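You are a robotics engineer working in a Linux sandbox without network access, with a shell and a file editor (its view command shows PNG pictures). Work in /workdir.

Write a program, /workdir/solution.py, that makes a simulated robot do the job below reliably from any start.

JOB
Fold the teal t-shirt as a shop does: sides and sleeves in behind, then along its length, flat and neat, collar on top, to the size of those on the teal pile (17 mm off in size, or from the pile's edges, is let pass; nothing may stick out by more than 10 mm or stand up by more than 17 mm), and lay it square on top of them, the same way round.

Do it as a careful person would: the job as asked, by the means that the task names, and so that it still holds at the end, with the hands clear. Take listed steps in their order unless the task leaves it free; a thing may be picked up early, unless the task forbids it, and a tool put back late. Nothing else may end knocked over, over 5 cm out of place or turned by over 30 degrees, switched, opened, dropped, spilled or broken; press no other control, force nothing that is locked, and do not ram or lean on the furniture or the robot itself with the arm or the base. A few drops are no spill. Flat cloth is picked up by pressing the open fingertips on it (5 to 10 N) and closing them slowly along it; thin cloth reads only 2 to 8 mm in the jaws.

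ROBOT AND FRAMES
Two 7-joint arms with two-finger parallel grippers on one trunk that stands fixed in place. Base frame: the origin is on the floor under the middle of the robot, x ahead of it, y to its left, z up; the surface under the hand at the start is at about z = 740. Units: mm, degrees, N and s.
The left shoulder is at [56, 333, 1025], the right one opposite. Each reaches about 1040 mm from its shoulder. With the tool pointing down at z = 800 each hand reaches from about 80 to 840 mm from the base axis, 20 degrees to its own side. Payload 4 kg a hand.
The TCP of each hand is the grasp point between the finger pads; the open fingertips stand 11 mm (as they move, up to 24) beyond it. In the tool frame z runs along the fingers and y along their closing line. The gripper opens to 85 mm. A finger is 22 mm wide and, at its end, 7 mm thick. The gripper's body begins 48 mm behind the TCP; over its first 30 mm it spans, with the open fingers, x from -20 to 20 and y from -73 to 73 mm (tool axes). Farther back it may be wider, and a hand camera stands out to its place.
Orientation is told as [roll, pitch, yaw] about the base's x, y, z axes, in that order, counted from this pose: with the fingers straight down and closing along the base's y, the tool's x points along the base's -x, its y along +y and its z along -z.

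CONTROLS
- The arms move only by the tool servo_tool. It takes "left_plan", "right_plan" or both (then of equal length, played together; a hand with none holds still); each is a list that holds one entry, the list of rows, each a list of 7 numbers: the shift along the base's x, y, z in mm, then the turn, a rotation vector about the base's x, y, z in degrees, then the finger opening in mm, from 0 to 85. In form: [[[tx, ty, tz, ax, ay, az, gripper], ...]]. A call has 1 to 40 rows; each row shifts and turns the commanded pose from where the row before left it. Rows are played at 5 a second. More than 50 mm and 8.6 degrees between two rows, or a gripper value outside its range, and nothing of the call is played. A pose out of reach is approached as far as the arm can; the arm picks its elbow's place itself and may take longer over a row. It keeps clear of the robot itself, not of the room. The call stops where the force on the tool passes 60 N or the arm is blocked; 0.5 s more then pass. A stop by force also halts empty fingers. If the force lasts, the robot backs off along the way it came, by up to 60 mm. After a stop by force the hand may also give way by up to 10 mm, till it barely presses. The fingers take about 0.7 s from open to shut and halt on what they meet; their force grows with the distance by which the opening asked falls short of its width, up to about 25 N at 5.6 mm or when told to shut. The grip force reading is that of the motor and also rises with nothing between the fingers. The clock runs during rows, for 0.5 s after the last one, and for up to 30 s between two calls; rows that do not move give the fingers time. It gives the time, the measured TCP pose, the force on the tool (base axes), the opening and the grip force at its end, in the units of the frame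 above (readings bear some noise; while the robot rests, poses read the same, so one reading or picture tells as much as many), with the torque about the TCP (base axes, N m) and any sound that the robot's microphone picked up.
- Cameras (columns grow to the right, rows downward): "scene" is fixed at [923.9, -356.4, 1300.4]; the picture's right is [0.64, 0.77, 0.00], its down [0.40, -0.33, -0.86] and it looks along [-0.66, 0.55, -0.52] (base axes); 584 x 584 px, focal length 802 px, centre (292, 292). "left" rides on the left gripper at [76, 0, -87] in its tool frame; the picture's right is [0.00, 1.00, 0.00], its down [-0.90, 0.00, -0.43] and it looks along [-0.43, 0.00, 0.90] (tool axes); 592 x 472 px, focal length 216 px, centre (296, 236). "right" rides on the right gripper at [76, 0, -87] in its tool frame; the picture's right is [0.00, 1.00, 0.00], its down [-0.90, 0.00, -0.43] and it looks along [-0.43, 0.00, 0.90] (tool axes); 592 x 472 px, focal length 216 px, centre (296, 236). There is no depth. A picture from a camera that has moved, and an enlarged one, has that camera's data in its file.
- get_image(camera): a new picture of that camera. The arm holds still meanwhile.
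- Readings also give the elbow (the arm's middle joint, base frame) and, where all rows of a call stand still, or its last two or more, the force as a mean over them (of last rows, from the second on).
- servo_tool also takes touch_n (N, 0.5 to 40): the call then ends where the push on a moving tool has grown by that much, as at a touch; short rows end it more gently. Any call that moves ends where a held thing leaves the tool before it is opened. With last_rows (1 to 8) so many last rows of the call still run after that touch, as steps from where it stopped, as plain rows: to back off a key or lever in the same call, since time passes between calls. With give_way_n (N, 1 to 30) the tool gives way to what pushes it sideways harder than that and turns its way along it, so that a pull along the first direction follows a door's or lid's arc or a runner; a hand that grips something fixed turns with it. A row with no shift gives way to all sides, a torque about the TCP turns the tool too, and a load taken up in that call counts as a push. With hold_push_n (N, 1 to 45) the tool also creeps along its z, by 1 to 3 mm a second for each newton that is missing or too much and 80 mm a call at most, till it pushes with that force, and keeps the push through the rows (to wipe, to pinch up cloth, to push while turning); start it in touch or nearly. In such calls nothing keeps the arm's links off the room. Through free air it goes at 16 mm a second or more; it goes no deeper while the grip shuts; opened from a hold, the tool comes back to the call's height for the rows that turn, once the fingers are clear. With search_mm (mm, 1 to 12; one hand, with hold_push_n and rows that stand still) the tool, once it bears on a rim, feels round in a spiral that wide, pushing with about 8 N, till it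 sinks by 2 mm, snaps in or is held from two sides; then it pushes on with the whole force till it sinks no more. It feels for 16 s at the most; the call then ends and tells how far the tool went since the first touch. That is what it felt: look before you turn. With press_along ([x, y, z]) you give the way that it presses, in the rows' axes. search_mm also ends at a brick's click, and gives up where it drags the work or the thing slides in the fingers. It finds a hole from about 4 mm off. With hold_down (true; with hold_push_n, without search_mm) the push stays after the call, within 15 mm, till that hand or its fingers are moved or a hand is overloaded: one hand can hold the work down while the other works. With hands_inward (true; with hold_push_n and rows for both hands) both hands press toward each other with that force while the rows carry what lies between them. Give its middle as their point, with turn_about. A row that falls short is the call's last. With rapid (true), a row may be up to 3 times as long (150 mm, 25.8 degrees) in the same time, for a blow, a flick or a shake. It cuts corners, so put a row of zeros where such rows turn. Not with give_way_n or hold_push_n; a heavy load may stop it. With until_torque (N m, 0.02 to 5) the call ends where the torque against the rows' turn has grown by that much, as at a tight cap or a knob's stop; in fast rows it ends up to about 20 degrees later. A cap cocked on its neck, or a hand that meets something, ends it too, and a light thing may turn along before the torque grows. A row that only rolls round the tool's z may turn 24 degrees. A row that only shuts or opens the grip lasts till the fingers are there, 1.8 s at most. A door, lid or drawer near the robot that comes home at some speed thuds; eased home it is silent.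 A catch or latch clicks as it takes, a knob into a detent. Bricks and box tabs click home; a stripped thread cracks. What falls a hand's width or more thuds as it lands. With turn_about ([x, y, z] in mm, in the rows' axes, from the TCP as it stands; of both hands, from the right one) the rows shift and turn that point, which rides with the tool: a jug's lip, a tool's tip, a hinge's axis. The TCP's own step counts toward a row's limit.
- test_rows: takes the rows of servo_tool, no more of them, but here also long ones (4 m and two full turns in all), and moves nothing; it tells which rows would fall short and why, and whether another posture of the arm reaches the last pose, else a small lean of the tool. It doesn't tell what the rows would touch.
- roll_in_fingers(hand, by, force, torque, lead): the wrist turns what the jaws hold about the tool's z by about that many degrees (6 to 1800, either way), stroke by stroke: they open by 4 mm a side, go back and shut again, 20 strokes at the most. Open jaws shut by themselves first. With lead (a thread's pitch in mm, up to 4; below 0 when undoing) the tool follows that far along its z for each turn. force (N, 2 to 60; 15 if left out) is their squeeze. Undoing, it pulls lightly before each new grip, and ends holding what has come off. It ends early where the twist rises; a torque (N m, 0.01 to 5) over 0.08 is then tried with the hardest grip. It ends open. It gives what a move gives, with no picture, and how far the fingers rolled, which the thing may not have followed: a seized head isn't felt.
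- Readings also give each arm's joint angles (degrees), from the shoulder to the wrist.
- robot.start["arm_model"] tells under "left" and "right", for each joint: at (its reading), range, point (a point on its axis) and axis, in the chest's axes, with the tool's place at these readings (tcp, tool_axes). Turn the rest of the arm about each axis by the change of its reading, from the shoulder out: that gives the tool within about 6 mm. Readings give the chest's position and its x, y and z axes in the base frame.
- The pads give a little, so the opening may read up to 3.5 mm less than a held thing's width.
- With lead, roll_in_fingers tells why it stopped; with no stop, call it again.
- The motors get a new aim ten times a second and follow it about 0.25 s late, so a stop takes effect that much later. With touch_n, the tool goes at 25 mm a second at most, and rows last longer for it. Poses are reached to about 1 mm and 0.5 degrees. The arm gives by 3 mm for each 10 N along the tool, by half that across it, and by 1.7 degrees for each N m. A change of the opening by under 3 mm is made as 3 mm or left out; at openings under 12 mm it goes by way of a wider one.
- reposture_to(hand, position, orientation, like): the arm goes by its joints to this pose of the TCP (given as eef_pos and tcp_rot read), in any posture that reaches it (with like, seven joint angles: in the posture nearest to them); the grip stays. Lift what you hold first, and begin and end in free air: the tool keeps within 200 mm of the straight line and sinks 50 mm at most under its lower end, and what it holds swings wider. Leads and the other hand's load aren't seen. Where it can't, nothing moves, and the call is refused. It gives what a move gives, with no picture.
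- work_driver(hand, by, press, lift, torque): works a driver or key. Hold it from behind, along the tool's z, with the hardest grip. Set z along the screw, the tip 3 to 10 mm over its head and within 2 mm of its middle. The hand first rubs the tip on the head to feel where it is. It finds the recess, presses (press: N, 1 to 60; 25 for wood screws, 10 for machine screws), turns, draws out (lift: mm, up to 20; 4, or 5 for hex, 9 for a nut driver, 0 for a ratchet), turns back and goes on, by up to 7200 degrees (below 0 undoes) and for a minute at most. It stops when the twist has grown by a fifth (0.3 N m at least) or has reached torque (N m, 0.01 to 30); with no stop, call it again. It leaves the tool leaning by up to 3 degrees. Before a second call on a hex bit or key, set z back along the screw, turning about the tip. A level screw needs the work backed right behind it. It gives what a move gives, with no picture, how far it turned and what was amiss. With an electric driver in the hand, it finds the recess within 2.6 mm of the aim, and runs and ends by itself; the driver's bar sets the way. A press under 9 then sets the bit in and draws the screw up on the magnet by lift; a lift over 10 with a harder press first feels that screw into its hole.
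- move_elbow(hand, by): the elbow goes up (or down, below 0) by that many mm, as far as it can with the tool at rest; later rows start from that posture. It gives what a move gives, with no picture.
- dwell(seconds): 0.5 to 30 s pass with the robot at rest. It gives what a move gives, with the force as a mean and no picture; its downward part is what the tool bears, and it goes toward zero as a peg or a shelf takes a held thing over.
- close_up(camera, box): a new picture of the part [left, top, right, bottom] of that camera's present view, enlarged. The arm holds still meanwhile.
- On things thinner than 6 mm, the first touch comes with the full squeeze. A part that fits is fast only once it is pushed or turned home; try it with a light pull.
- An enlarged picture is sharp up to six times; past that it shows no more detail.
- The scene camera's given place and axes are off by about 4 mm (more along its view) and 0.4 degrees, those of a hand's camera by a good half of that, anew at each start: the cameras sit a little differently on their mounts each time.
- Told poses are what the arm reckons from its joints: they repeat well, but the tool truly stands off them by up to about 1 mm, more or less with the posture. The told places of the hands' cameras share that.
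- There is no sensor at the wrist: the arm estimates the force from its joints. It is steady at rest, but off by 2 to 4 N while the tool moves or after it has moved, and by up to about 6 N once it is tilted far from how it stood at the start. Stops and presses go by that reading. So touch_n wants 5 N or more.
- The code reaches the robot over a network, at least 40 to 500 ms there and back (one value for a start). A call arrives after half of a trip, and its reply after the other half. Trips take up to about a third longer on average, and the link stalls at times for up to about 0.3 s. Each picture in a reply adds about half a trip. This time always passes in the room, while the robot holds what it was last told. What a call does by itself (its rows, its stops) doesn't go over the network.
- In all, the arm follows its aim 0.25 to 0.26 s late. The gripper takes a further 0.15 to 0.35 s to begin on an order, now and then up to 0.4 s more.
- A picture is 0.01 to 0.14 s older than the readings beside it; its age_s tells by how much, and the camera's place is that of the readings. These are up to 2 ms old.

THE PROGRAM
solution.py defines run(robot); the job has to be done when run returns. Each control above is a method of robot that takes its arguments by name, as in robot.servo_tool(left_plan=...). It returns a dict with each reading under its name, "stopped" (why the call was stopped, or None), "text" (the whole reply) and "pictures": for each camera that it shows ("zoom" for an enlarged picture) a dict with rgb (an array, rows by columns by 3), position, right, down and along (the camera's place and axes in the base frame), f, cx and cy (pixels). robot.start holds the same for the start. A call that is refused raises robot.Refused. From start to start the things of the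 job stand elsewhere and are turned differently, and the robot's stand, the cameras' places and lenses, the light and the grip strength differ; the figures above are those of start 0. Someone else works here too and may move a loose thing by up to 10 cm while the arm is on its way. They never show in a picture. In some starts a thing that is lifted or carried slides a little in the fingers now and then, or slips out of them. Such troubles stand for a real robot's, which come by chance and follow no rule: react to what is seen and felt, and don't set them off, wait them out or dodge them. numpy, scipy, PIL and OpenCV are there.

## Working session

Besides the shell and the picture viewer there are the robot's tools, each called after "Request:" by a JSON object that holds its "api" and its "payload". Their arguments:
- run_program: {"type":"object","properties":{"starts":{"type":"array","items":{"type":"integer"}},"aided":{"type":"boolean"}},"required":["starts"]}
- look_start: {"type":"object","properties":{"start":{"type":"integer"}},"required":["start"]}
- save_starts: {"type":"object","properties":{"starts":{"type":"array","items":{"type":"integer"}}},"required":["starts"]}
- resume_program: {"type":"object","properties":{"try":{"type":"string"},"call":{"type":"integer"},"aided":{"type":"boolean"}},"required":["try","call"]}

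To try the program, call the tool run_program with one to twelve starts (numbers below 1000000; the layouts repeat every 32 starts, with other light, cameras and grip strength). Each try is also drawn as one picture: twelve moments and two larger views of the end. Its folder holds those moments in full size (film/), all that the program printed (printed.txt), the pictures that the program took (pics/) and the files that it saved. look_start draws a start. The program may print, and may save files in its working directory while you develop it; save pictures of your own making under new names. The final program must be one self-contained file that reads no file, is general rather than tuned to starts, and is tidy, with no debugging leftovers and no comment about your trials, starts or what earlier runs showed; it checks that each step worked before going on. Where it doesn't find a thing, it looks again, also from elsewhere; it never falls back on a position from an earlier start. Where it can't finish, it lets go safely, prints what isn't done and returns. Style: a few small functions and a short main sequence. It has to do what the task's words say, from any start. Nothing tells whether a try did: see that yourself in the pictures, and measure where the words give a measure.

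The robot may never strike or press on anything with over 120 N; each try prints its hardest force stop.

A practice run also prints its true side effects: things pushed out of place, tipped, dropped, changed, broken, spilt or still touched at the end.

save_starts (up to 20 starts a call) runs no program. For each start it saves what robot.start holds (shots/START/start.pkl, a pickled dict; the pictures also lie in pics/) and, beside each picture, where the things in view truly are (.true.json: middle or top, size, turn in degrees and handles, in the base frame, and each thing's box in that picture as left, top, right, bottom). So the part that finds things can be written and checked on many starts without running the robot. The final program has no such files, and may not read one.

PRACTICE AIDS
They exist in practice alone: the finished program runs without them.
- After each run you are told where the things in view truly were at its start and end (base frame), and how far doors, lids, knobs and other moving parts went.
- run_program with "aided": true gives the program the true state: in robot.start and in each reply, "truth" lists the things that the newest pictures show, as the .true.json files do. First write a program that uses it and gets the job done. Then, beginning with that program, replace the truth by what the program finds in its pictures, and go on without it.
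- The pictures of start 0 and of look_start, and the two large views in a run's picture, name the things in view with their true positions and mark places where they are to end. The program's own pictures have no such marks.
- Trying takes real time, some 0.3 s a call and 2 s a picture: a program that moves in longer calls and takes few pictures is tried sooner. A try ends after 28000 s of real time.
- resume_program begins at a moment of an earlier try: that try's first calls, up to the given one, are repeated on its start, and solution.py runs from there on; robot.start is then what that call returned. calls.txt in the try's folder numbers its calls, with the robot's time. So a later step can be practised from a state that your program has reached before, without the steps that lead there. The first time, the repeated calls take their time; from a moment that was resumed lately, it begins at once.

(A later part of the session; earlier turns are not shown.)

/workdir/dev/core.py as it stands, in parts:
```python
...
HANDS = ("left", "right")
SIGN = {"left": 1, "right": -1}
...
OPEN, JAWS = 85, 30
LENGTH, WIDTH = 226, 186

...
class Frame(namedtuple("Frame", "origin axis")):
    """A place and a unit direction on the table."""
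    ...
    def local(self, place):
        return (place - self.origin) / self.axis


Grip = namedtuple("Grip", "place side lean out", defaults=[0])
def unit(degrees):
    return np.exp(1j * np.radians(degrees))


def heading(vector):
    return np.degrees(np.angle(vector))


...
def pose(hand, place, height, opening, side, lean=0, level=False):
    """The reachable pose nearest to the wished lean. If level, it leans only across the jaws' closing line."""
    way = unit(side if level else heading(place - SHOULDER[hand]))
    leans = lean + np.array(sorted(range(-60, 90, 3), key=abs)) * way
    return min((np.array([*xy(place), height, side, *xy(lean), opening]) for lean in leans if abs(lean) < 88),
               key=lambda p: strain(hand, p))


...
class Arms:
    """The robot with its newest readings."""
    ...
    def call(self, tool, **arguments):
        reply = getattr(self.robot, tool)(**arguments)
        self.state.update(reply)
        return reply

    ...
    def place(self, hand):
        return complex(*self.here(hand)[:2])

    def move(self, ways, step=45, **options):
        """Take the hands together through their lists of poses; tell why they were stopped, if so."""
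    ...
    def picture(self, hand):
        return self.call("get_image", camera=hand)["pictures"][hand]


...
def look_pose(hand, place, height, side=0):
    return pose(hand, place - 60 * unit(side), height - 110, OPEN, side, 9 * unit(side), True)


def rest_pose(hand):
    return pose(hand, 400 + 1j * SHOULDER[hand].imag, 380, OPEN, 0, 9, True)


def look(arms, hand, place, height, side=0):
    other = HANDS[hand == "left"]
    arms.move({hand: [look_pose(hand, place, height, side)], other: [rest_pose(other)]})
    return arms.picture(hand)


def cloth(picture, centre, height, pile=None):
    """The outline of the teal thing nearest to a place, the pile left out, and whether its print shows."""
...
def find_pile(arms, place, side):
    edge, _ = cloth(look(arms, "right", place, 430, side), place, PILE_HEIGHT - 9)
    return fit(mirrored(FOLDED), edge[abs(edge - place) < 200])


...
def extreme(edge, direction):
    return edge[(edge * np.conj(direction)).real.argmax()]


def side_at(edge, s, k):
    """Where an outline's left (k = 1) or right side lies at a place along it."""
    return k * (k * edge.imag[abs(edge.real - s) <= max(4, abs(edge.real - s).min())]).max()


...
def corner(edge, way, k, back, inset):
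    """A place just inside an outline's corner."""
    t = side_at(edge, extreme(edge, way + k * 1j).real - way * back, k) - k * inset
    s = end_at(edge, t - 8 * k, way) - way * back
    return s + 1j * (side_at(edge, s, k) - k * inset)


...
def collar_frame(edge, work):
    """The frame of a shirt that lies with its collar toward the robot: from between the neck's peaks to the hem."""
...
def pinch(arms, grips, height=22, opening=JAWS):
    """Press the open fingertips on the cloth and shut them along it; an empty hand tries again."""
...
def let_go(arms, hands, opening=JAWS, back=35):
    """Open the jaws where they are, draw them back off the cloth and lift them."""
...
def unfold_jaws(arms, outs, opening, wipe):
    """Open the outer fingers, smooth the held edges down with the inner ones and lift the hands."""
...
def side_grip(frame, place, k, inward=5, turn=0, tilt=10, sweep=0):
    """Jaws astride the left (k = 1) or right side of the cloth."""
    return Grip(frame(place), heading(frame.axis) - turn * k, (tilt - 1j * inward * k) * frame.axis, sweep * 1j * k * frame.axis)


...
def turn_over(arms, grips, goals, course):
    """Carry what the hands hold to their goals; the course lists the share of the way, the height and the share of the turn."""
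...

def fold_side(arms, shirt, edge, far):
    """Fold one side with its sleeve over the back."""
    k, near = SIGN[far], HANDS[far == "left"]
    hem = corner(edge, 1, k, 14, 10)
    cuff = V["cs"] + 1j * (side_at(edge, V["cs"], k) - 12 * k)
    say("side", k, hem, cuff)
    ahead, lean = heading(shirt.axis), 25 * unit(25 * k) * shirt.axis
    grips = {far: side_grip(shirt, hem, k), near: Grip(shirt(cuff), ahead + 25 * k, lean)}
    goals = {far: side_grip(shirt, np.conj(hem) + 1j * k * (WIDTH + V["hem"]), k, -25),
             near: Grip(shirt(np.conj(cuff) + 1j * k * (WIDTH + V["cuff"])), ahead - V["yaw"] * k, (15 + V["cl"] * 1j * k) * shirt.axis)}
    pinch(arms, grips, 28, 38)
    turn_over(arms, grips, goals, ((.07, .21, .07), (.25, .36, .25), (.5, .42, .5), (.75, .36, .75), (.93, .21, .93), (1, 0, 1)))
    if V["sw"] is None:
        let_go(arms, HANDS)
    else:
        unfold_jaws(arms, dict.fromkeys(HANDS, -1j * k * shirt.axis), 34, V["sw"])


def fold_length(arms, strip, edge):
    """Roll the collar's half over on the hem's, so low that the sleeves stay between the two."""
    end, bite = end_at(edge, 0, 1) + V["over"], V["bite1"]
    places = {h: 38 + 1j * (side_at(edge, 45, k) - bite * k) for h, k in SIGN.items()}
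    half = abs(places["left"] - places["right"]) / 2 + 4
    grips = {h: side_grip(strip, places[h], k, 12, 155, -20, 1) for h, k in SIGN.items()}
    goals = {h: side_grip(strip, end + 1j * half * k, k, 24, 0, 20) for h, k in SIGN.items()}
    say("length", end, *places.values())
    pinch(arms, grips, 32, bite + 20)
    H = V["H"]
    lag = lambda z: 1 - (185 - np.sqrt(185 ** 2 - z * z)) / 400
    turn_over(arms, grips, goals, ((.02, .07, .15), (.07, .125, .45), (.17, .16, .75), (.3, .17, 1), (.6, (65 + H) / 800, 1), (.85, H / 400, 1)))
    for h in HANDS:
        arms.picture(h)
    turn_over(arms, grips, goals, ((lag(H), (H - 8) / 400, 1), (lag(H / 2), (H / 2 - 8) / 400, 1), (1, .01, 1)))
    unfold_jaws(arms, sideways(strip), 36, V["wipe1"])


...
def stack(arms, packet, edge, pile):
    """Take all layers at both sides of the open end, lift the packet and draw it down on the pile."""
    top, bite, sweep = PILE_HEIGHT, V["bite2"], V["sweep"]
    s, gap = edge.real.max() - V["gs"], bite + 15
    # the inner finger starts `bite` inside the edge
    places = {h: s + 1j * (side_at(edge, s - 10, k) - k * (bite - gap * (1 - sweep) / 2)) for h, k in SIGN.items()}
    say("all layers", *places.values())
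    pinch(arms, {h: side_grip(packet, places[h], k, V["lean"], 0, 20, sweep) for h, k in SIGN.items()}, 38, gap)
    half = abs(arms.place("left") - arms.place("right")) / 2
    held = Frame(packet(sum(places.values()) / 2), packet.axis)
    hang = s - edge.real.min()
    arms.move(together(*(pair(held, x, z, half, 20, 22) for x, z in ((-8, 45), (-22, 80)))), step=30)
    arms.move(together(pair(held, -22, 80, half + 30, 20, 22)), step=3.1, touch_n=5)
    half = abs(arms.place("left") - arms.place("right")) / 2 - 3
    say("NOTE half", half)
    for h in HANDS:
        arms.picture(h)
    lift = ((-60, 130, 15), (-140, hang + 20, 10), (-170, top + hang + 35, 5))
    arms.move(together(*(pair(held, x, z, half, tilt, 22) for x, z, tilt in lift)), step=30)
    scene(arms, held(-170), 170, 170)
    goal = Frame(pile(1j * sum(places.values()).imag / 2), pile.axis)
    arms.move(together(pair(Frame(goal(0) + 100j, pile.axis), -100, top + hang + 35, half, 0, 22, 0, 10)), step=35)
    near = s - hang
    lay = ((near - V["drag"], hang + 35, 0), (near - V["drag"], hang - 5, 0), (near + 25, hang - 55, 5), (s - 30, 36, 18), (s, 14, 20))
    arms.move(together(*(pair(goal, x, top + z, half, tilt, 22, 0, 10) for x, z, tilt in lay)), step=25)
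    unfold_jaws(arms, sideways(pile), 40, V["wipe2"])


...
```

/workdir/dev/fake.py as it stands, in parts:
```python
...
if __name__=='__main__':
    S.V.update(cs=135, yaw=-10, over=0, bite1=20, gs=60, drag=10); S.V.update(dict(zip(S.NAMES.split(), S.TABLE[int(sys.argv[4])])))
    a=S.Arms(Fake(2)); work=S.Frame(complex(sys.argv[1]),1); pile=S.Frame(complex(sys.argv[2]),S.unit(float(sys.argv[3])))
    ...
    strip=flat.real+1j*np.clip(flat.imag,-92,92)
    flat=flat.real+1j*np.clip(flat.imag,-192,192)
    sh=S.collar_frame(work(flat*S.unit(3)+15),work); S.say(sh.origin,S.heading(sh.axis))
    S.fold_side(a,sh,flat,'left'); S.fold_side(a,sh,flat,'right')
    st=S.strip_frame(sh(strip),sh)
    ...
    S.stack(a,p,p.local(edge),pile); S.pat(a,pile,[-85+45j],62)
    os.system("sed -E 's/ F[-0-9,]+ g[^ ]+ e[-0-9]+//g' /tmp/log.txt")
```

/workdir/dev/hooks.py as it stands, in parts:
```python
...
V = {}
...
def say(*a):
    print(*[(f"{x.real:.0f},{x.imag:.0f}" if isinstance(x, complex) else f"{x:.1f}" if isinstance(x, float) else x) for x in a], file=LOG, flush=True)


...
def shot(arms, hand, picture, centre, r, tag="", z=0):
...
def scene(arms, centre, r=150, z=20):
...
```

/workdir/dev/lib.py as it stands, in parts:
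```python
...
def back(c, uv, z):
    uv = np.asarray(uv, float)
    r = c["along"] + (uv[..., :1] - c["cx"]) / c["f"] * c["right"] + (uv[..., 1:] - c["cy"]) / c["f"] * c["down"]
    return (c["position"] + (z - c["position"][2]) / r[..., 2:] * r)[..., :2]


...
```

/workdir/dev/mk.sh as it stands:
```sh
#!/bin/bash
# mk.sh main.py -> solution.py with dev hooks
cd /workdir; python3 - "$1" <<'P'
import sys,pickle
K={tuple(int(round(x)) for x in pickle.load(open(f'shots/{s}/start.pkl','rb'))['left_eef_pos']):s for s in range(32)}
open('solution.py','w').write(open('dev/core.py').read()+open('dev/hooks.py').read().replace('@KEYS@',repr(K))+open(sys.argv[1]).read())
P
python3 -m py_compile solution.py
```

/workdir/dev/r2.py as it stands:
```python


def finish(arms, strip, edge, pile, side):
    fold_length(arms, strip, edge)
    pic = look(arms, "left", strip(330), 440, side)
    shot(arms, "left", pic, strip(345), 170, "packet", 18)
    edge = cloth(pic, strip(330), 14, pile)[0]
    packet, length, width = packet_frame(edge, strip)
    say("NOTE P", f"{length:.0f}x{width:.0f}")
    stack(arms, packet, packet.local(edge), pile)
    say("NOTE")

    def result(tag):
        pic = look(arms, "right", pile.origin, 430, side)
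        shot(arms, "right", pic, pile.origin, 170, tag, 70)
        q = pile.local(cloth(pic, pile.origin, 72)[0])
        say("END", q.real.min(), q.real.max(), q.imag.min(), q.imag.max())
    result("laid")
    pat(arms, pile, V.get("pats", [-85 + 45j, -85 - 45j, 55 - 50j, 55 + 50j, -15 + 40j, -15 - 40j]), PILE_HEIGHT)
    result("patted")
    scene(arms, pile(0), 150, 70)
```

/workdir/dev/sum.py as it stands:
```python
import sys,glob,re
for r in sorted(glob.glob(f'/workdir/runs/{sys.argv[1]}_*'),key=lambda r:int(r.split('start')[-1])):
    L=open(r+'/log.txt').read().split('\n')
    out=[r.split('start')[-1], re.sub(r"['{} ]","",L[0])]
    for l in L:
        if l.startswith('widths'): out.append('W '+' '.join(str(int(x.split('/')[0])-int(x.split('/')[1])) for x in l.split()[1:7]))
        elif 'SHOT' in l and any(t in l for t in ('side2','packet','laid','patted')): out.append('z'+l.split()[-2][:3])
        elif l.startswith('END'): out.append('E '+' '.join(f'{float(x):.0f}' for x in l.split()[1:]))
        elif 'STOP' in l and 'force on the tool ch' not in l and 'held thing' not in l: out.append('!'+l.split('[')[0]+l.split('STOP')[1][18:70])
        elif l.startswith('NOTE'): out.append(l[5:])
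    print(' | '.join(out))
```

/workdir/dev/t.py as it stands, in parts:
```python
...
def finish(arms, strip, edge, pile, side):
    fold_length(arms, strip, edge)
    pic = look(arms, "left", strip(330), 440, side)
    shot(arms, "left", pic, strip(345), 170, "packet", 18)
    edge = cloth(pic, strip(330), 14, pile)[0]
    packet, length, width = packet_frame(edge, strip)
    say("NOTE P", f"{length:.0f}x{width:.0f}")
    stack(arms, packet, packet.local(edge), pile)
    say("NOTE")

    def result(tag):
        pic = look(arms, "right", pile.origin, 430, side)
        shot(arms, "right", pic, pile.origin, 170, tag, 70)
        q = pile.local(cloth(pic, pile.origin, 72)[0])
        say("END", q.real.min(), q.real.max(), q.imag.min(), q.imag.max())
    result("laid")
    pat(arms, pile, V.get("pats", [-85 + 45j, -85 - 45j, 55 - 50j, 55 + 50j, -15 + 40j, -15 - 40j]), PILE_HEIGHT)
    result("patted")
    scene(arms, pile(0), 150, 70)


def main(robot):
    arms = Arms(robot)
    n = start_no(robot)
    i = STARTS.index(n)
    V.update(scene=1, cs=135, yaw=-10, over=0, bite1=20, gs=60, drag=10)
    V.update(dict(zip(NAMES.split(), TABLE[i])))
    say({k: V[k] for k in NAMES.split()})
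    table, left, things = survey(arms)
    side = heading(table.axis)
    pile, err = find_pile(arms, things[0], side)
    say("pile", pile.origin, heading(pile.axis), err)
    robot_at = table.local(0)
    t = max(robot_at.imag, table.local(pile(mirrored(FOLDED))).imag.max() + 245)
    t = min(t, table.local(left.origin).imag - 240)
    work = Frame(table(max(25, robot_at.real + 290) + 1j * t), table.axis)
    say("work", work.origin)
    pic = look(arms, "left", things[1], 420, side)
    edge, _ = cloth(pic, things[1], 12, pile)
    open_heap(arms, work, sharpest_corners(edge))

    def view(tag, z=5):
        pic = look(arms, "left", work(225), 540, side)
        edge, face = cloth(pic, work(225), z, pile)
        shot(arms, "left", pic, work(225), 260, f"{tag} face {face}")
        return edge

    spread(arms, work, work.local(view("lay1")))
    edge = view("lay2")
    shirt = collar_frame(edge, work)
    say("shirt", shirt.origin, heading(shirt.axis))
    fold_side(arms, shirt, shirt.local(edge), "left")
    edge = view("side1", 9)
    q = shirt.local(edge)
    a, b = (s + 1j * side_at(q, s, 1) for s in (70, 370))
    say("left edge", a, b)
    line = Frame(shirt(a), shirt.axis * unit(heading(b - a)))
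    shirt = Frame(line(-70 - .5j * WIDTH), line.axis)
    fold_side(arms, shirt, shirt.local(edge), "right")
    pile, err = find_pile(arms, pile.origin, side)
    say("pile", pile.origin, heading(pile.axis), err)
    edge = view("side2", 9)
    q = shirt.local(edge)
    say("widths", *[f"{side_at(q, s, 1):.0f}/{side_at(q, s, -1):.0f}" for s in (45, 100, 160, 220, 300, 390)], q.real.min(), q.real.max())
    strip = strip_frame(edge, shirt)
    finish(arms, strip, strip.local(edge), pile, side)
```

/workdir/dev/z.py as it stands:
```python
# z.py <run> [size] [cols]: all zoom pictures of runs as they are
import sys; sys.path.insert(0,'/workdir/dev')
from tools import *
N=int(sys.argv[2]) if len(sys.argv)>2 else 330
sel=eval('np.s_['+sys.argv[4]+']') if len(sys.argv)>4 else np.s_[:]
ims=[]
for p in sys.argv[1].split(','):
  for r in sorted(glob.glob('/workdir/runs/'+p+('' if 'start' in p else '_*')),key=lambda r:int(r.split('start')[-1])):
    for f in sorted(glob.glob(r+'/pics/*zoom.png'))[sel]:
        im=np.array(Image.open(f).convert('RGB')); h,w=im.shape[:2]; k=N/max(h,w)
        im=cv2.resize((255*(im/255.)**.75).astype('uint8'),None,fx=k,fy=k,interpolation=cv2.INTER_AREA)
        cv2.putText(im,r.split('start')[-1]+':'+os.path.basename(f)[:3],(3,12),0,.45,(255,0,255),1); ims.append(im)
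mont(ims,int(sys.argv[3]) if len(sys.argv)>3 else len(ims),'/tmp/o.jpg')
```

View /tmp/o.jpg

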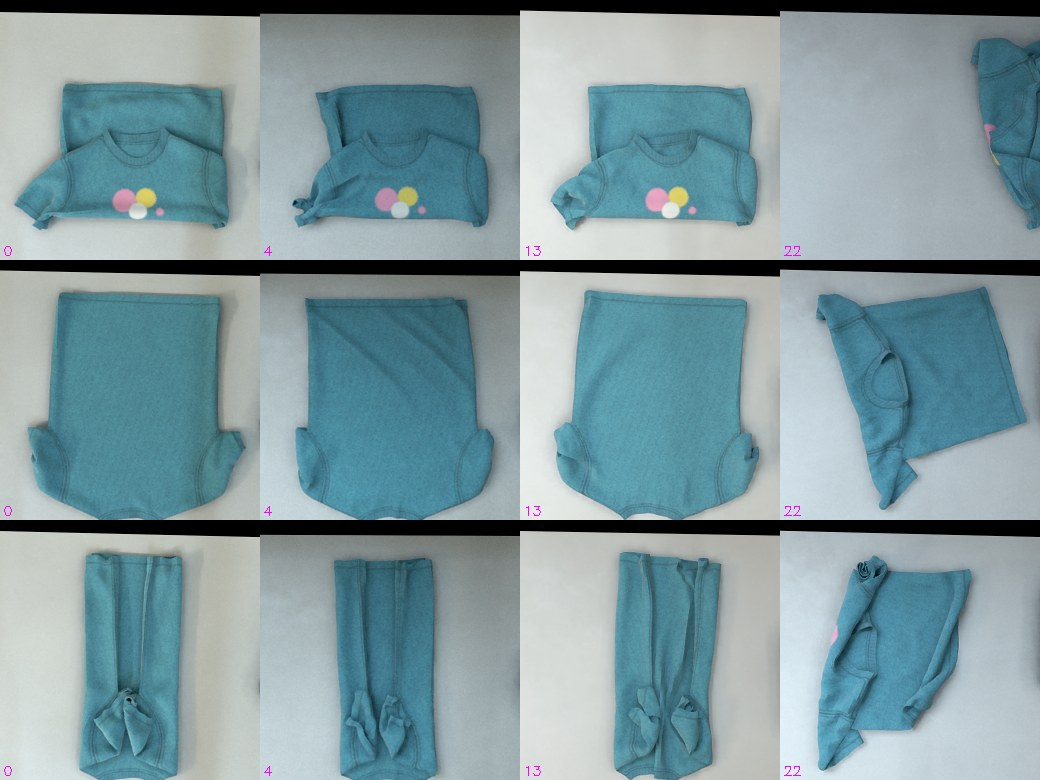

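```bash
cd /workdir; grep "^pile\|^work\|lay2\|^shirt" runs/023_start4/log.txt; sed -n 30,34p runs/023_start4/calls.txt; python3 - <<'P'
s=open('dev/core.py').read()
a=s.index('def fold_side'); b=s.index('def fold_length')
s=s[:a]+'''def side_grips(shirt, edge, far):
    """Grips on one side's hem corner, for the hand of that side, and on its cuff, for the other."""
    k, near = SIGN[far], HANDS[far == "left"]
    hem = corner(edge, 1, k, 14, 10)
    cuff = V["cs"] + 1j * (side_at(edge, V["cs"], k) - 12 * k)
    say("side", k, hem, cuff)
    return {far: side_grip(shirt, hem, k), near: Grip(shirt(cuff), heading(shirt.axis) + 25 * k, 25 * unit(25 * k) * shirt.axis)}


def drag(arms, grips, by):
    """Draw the shirt over the table by what the hands hold; tell where they are then."""
    moved = {h: grip._replace(place=grip.place + by) for h, grip in grips.items()}
    arms.move({h: [pose(h, grip.place, 14, 0, grip.side, grip.lean)] for h, grip in moved.items()}, step=20)
    return moved


def fold_side(arms, shirt, edge, far, pull=0):
    """Fold one side with its sleeve over the back."""
    k, near = SIGN[far], HANDS[far == "left"]
    grips = side_grips(shirt, edge, far)
    hem, cuff = (shirt.local(grips[h].place) for h in (far, near))
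    pinch(arms, grips, 28, 38)
    if pull:
        grips = drag(arms, grips, 1j * k * pull * shirt.axis)
        shirt = Frame(shirt(1j * k * pull), shirt.axis)
    goals = {far: side_grip(shirt, np.conj(hem) + 1j * k * (WIDTH + V["hem"]), k, -25),
             near: Grip(shirt(np.conj(cuff) + 1j * k * (WIDTH + V["cuff"])), heading(shirt.axis) - V["yaw"] * k, (15 + V["cl"] * 1j * k) * shirt.axis)}
    turn_over(arms, grips, goals, ((.07, .21, .07), (.25, .36, .25), (.5, .42, .5), (.75, .36, .75), (.93, .21, .93), (1, 0, 1)))
    if V["sw"] is None:
        let_go(arms, HANDS)
    else:
        unfold_jaws(arms, dict.fromkeys(HANDS, -1j * k * shirt.axis), 34, V["sw"])


'''+s[b:]
open('dev/core.py','w').write(s)
P
cat dev/r2.py > dev/t.py; cat >> dev/t.py <<'P'


def main(robot):
    arms = Arms(robot)
    V.update(scene=1, cs=135, yaw=-10, over=0, bite1=20, gs=60, drag=10, sw=0, cl=45, hem=25, cuff=25)
    work, pile, side = Frame(WORK, 1), Frame(464 - 221j, unit(23)), 0

    def view(tag, z=5):
        pic = look(arms, "left", work(225), 540, side)
        edge, face = cloth(pic, work(225), z, pile)
        shot(arms, "left", pic, work(225), 280, f"{tag} face {face}")
        return edge
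    edge = cloth(arms.picture("left"), work(225), 5, pile)[0]
    shirt = collar_frame(edge, work)
    grips = side_grips(shirt, shirt.local(edge), "left")
    pinch(arms, grips, 28, 38)
    drag(arms, grips, 80j * shirt.axis)
    unfold_jaws(arms, dict.fromkeys(HANDS, 1j * shirt.axis), 34, 15)
    edge = view("lay3")
P
W=$(grep "^work" runs/023_start4/log.txt | awk '{split($2,a,","); print "complex(" a[1] "," a[2] ")"}'); sed -i "s/WORK/$W/" dev/t.py; dev/mk.sh dev/t.py
```

```text
pile 462,-218 24.7 1.4
work 290,141
  SHOT 32 lay2 face False [[733, 308, 746], [728, 12, 745], [430, -16, 741], [442, 301, 741], [312, 141, 742]] 769.0 0.9
shirt 297,145 0.7
pile 462,-218 24.7 1.4
30 80.5 s servo_tool
31 80.5 s get_image
32 80.7 s close_up
33 85.9 s servo_tool
34 88.4 s servo_tool
```

Request:
{"api": "resume_program", "payload": {"try": "023_start4", "call": 31, "aided": true}}

```text
start 4: the program ran to its end; ended at 104 s after 10 calls; force stops 0; side effects: none; picture: runs/024_start4/film.png
truly, at the start (base frame, mm): teal t-shirt middle [407.0, 77.0, 764.0], its own corners (two of the hem, then the upper outer ends) [[395.0, 106.0, 741.0], [386.0, 82.0, 741.0], [436.0, 32.0, 741.0], [324.0, 82.0, 747.0]], the middle of its top edge [467.0, 86.0, 750.0], 24% lying open; folded teal t-shirt middle [464.0, -221.0, 792.0], turned -67.0 degrees; folded teal t-shirt middle [467.0, -219.0, 771.0], turned -65.0 degrees; folded teal t-shirt middle [465.0, -224.0, 750.0], turned -68.0 degrees
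truly, at the end (base frame, mm): teal t-shirt middle [507.0, 234.0, 744.0], its own corners (two of the hem, then the upper outer ends) [[732.0, 397.0, 752.0], [725.0, 101.0, 745.0], [414.0, 1.0, 741.0], [437.0, 401.0, 741.0]], the middle of its top edge [310.0, 233.0, 742.0], 93% lying open; folded teal t-shirt middle [464.0, -221.0, 792.0], turned -67.0 degrees; folded teal t-shirt middle [467.0, -219.0, 771.0], turned -65.0 degrees; folded teal t-shirt middle [465.0, -224.0, 750.0], turned -68.0 degrees
```

```bash
cd /workdir; cut -c1-170 runs/024_start4/log.txt; python3 dev/z.py 024 500 3 -1:
```

```text
side 1 418,146 135,165
2[86|482] L 714,296,28,1,t11 F-0,-1,-0 g38.0/0 e342 R 430,313,29,26,t25 F-0,-0,-1 g38.0/0 e21 
3[88|499] L 714,295,-1,1,t11 F-2,-0,7 g38.4/1 e341 R 431,313,4,26,t25 F-1,-2,7 g38.4/1 e29 
4[91|523] L 716,295,-0,1,t11 F-2,0,8 g2.4/32 e343 R 434,313,4,26,t25 F0,-2,7 g3.6/32 e28 
5[91|533] L 714,296,7,1,t11 F-1,-2,-2 g2.4/32 e342 R 431,312,9,26,t25 F0,-1,-1 g3.6/32 e26 
6[94|557] L 713,376,15,1,t11 F-2,-1,0 g2.4/32 e395 R 430,392,15,25,t28 F1,-1,-1 g3.6/32 e52 
7[98|590] L 713,405,128,1,t11 F-1,-0,-0 g33.6/0 e469 R 430,420,130,26,t28 F0,1,-2 g34.0/0 e55 
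8[104|600] L 455,142,430,0,t9 F-1,-0,-1 g85.2/0 e335 R 400,-331,379,-0,t9 F0,-0,-0 g85.2/0 e-349 
  SHOT 10 lay3 face False [[732, 397, 752], [725, 101, 745], [414, 1, 741], [437, 401, 741], [310, 233, 742]] 769.0 0.9
```

View /tmp/o.jpg

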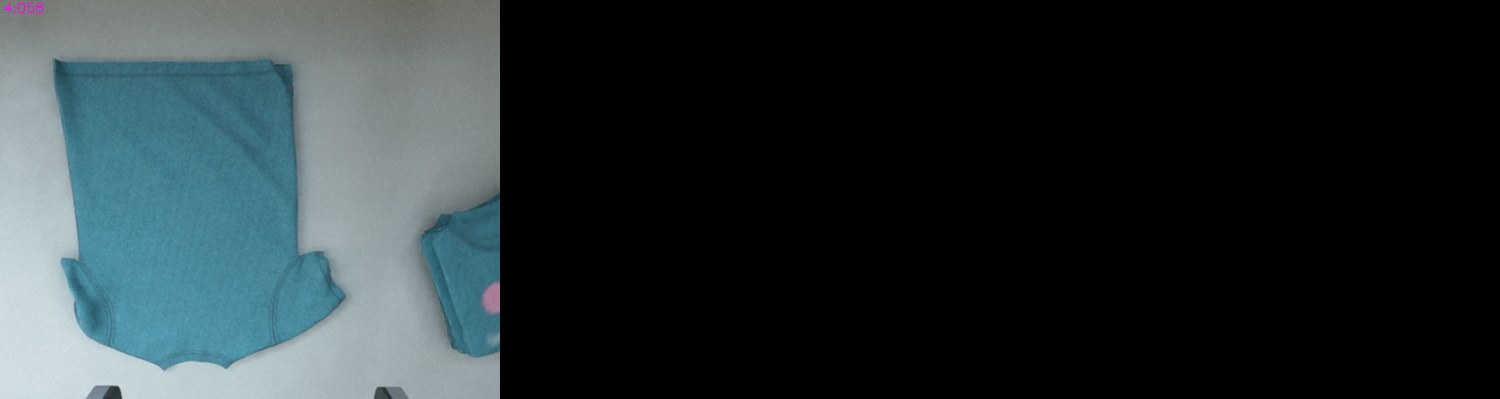

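```bash
cd /workdir; for s in 9 25 7; do sed -n '58,78p' runs/023_start$s/log.txt | grep " R " | sed -E 's/\[[0-9|]+\]//; s/ F[-0-9,]+ g[^ ]+//g' | cut -c1-100; echo; done; python3 - <<'P'
import pickle
st=pickle.load(open('shots/9/start.pkl','rb'))
for j in st['arm_model']['right']['joints'] if 'joints' in st['arm_model']['right'] else [st['arm_model']['right']]: print(j)
P
```

```text
57 L 703,59,113,-2,t31 e461 R 699,-94,113,-2,t31 e-435 
60 L 761,59,13,-2,t32 e438 R 756,-97,12,-2,t31 e-418 
61 L 761,75,120,-2,t32 e442 R 755,-112,121,-1,t31 e-431 
62 L 602,-14,329,-1,t12 e234 R 400,-333,379,0,t9 e-435 
65 L 747,69,39,-3,t26 e413 R 735,-109,39,-4,t25 e-390 
66 L 748,71,-1,-3,t25 e412 R 736,-109,-1,-4,t25 e-382 
67 L 749,45,2,-3,t26 e393 R 740,-85,4,-4,t26 e-365 
68 L 746,44,9,-4,t26 e392 R 738,-84,11,-4,t25 e-365 
69 L 724,46,80,-3,t30 e432 R 715,-83,79,-4,t30 e-402 
70 L 726,73,80,-4,t30 e457 R 714,-110,81,-4,t30 e-432 
73 L 578,81,273,-3,t22 e459 R 566,-99,272,-3,t22 e-443 
75 L 435,-220,272,7,t22 e211 R 455,-398,272,7,t10 e-567 
76 L 480,-317,154,7,t24 e114 R 502,-493,162,7,t13 e-625 STOP stopped in row 14 (right hand): the arm
77 L 475,-284,263,7,t24 e135 R 505,-524,275,7,t13 e-604 
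78 L 399,333,379,-0,t9 e579 R 484,-397,319,-1,t9 e-500 

57 L 673,70,75,-0,t31 e487 R 673,-82,74,-0,t32 e-500 
60 L 731,71,12,-0,t31 e465 R 731,-83,12,0,t31 e-476 
61 L 730,102,119,-0,t31 e483 R 730,-114,120,0,t31 e-489 
62 L 575,-7,330,0,t9 e251 R 400,-333,380,-0,t9 e-577 
65 L 707,83,38,1,t23 e424 R 710,-93,39,1,t24 e-431 
66 L 706,83,9,1,t23 e424 R 709,-93,-0,1,t23 e-429 
67 L 708,80,6,1,t24 e424 R 711,-89,4,1,t24 e-428 
68 L 707,80,14,1,t23 e423 R 710,-90,11,1,t23 e-427 
69 L 685,80,79,1,t30 e480 R 688,-91,80,1,t30 e-485 
70 L 684,82,80,0,t30 e485 R 687,-92,81,1,t30 e-489 STOP stopped in row 4 (right hand): the force on 
73 L 538,78,268,1,t22 e479 R 541,-94,268,1,t22 e-488 
75 L 516,-155,266,-23,t22 e214 R 451,-311,267,-23,t10 e-599 
76 L 659,-315,77,-23,t41 e166 R 593,-470,75,-23,t23 e-683 
77 L 666,-300,88,-23,t42 e182 R 586,-478,83,-23,t22 e-686 STOP stopped in row 11 (right hand): the a
78 L 666,-297,188,-23,t41 e167 R 586,-479,189,-23,t22 e-667 

57 L 748,115,93,2,t31 e464 R 753,-34,92,2,t31 e-357 
60 L 806,118,12,2,t31 e437 R 810,-34,13,2,t31 e-333 
61 L 804,149,120,2,t31 e450 R 811,-64,121,2,t31 e-351 
62 L 657,40,329,-1,t15 e261 R 400,-332,379,-0,t9 e-313 
65 L 770,122,38,1,t26 e420 R 774,-45,39,2,t25 e-319 
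66 L 770,122,-1,1,t26 e417 R 775,-46,-2,1,t25 e-314 
67 L 771,116,1,1,t26 e417 R 778,-41,3,2,t26 e-315 
68 L 770,118,8,1,t26 e416 R 776,-42,8,2,t26 e-314 
69 L 749,119,80,2,t30 e455 R 751,-43,78,2,t29 e-355 
70 L 748,121,80,2,t30 e457 R 751,-44,78,1,t30 e-359 STOP stopped in row 4 (left hand): the force on 
73 L 601,116,252,1,t22 e469 R 605,-47,252,2,t23 e-378 
75 L 491,-112,252,-15,t22 e297 R 450,-267,251,-15,t10 e-432 
76 L 634,-252,76,-15,t29 e172 R 592,-404,76,-15,t22 e-491 
77 L 639,-233,183,-15,t30 e179 R 587,-421,188,-15,t22 e-492 
78 L 400,332,381,0,t9 e520 R 508,-313,319,-1,t9 e-425 

{'at': [-16.38, 29.85, -51.67, 82.06, 23.41, 79.19, 144.08], 'range': [[-175.0, 175.0], [-126.0, 126.0], [-175.0, 175.0], [2.0, 145.0], [-175.0, 175.0], [-117.0, 117.0], [-175.0, 175.0]], 'point': [[60.0, -330.0, -128.4], [58.5, -335.2, 0.0], [157.1, -370.8, 182.5], [254.6, -395.3, 367.4], [417.5, -270.3, 331.2], [501.7, -209.2, 311.5], [501.8, -208.8, 144.0]], 'axis': [[0.0, 0.0, 1.0], [0.282, 0.9594, 0.0], [-0.4775, 0.1404, -0.8673], [-0.4779, 0.7869, 0.3905], [-0.7962, -0.5758, 0.1858], [-0.586, 0.8103, 0.0001], [-0.0014, -0.0011, 1.0]], 'slides': [False, False, False, False, False, False, False], 'tcp': [502.0, -208.7, 2.0], 'tool_axes': [[-1.0, 0.0008, -0.0014], [0.0008, 1.0, 0.0011], [0.0014, 0.0011, -1.0]]}
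```

```bash
cd /workdir; python3 - <<'P'
s=open('dev/core.py').read()
def rep(a,b):
    global s
    assert s.count(a)==1,a
    s=s.replace(a,b)
rep("LENGTH, WIDTH = 226, 186","LENGTH, WIDTH = 226, 170")
rep('''    cuff = V["cs"] + 1j * (side_at(edge, V["cs"], k) - 12 * k)
''','''    s = np.clip(extreme(edge[edge.real < 200], 1j * k).real + 10, 115, 140)
    cuff = s + 1j * (side_at(edge, s, k) - 12 * k)
''')
rep('''Grip(shirt(np.conj(cuff) + 1j * k * (WIDTH + V["cuff"]))''','''Grip(shirt(np.conj(cuff) + V["ds"] + 1j * k * (WIDTH + V["cuff"]))''')
rep('''def fold_side(''','''def free_sleeve(arms, shirt, edge):
    """Draw the shirt to the left, so that its right sleeve unrolls from under it."""
    grips = side_grips(shirt, edge, "left")
    pinch(arms, grips, 28, 38)
    drag(arms, grips, 70j * shirt.axis)
    unfold_jaws(arms, dict.fromkeys(HANDS, 1j * shirt.axis), 34, 10)


def fold_side(''')
rep('''    half = abs(arms.place("left") - arms.place("right")) / 2 - 3
''','''    half = abs(arms.place("left") - arms.place("right")) / 2 - V["ease"]
''')
rep('''    scene(arms, held(-170), 170, 170)
''','''    scene(arms, held(-170), 170, 170)
    arms.call("move_elbow", hand="right", by=150)
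''')
rep('''    near = s - hang
''','''    arms.call("move_elbow", hand="right", by=150)
    near = s - hang
''')
rep("(s - 30, 36, 18), (s, 14, 20))",'(s - 18, 45, 18), (s + 4, V["lz"], 20))')
rep('''    arms.move({hand: [look_pose(hand, place, height, side)], other: [rest_pose(other)]})
''','''    arms.move({hand: [look_pose(hand, place, height, side)], other: [rest_pose(other)]})
    if other == "right" and arms.state["right_elbow"][1] < -390:
        arms.call("move_elbow", hand=other, by=150)
''')
open('dev/core.py','w').write(s)

s=open('dev/m6.py').read()
rep('V.update(scene=1, cs=135, yaw=-10, over=0, bite1=20, gs=60, drag=10)','V.update(scene=1, yaw=-10, over=-6, bite1=20, gs=58, drag=0, cl=45, hem=33, wipe1=0, lean=16)')
rep('''imag.max() + 245)''','''imag.max() + 255)''')
rep('''    t = min(t, table.local(left.origin).imag - 240)''','''    t = min(t, table.local(left.origin).imag - 300)''')
a=s.index('    fold_side(arms, shirt, shirt.local(edge), "left")'); b=s.index('    pile, err = find_pile(arms, pile.origin')
s=s[:a]+'''    free_sleeve(arms, shirt, shirt.local(edge))
    work = Frame(work(60j), work.axis)
    edge = view("lay3")
    shirt = collar_frame(edge, work)
    work = Frame(work(-60j), work.axis)
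    fold_side(arms, shirt, shirt.local(edge), "right", 80)
    shirt = Frame(shirt(-80j), shirt.axis)
    edge = view("side1", 9)
    q = shirt.local(edge)
    a, b = (s + 1j * side_at(q, s, -1) for s in (70, 370))
    say("right edge", a, b)
    line = Frame(shirt(a), shirt.axis * unit(heading(b - a)))
    shirt = Frame(line(-70 + .5j * WIDTH), line.axis)
    fold_side(arms, shirt, shirt.local(edge), "left")
'''+s[b:]
rep("work(225), 260,","work(225), 270,")
open('dev/m6.py','w').write(s)

s=open('dev/r2.py').read()
rep('''        q = pile.local(cloth(pic, pile.origin, 72)[0])
        say("END", q.real.min(), q.real.max(), q.imag.min(), q.imag.max())''','''        t = [t for t in arms.state.get("truth") or [] if t["name"].startswith("folded")]
        now = pile
        if t:
            t = max(t, key=lambda t: t["centre"][2])
            now = Frame(complex(*t["centre"][:2]), unit(t["yaw"] + 90))
        q = now.local(cloth(pic, pile.origin, 73)[0])
        d = pile.local(now.origin)
        say("NOTE", tag[0].upper(), f"{q.real.min():.0f}..{q.real.max():.0f}", *[f"{side_at(q, s, 1):.0f}/{-side_at(q, s, -1):.0f}" for s in (-85, -20, 55)], f"pile{d.real:+.0f}{d.imag:+.0f}")''')
rep('''    say("NOTE")
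''','')
rep('''    say("NOTE P", f"{length:.0f}x{width:.0f}")''','''    q = packet.local(edge)
    say("NOTE P", f"{length:.0f}x", *[f"{side_at(q, s, 1) - side_at(q, s, -1):.0f}" for s in (-85, -20, 55)])''')
open('dev/r2.py','w').write(s)
P
cat > dev/v.py <<'P'

STARTS = [0, 2, 4, 7, 9, 13, 15, 19, 22, 25, 26, 28]
NAMES = "sw ds cuff H bite2 sweep ease lz wipe2"
TABLE = [
    (0, 0, 30, 55, 42, .6, 3, 22, 0),
    (15, 15, 30, 70, 42, .3, 8, 22, 0),
    (0, 15, 38, 85, 42, 0, 3, 22, 12),
    (15, 0, 38, 55, 46, 0, 8, 16, 0),
    (0, 0, 38, 70, 46, .3, 3, 16, 12),
    (15, 15, 38, 85, 42, .6, 8, 22, 12),
    (0, 15, 30, 55, 46, .3, 8, 22, 12),
    (15, 0, 30, 70, 42, 0, 3, 22, 0),
    (0, 0, 30, 85, 46, .3, 8, 16, 0),
    (15, 15, 30, 55, 42, .3, 3, 16, 12),
    (0, 15, 38, 70, 42, .6, 8, 28, 0),
    (15, 0, 38, 85, 46, 0, 3, 28, 0),
]
P
cat dev/v.py dev/r2.py dev/m6.py > dev/t.py; dev/mk.sh dev/t.py
python3 - <<'P'
s=open('/workdir/dev/fake.py').read()
s=s.replace("S.V.update(cs=135, yaw=-10, over=0, bite1=20, gs=60, drag=10)","S.V.update(yaw=-10, over=-6, bite1=20, gs=58, drag=0, cl=45, hem=33, wipe1=0, lean=16)")
s=s.replace("    flat=flat.real+1j*np.clip(flat.imag,-192,192)\n","").replace("""S.fold_side(a,sh,flat,'left'); S.fold_side(a,sh,flat,'right')""","""S.free_sleeve(a,sh,flat); S.fold_side(a,S.Frame(sh(80j),sh.axis),flat,'right',80); S.fold_side(a,sh,flat,'left')""").replace("-92,92","-85,85")
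open('/workdir/dev/fake.py','w').write(s)
P
python3 dev/fake.py 375+230j 609-181j -33 5 | cut -c1-110 | head -24; sed -i "s/'packet','laid','patted'/'packet','laid','patted'/" dev/sum.py
```

```text
389,232 2.7
side 1 411,142 116,217
1[5|0] L 793,393,28,3,t11 R 495,454,28,28,t55 
2[7|0] L 793,393,10,3,t11 R 495,454,10,28,t55 
3[9|0] L 794,393,10,3,t11 R 496,454,9,28,t55 
4[10|0] L 794,393,22,3,t11 R 496,454,21,28,t55 
5[11|0] L 790,463,14,3,t14 R 491,524,14,28,t58 
6[14|0] L 789,487,128,3,t14 R 490,547,123,28,t58 
side -1 411,-142 116,-217
7[17|0] L 511,101,28,-22,t25 R 803,189,28,3,t49 
8[20|0] L 511,101,10,-22,t25 R 803,189,10,3,t49 
9[21|0] L 512,100,9,-22,t25 R 804,190,10,3,t49 
10[22|0] L 512,100,21,-22,t25 R 804,190,22,3,t49 
11[23|0] L 515,21,14,-22,t25 R 807,109,14,3,t35 
12[27|0] L 519,247,8,-7,t47 R 803,190,8,3,t56 
13[30|0] L 518,277,112,-7,t47 R 801,219,122,3,t56 
side 1 411,142 116,217
14[32|0] L 793,393,28,3,t11 R 495,454,28,28,t55 
15[35|0] L 793,393,10,3,t11 R 495,454,10,28,t55 
16[36|0] L 794,393,10,3,t11 R 496,454,9,28,t55 
17[37|0] L 794,393,22,3,t11 R 496,454,21,28,t55 
18[41|0] L 797,312,8,3,t29 R 520,229,8,13,t47 
19[44|0] L 798,283,116,3,t29 R 522,199,112,13,t47 
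length 419.0 38,65 38,-65
```

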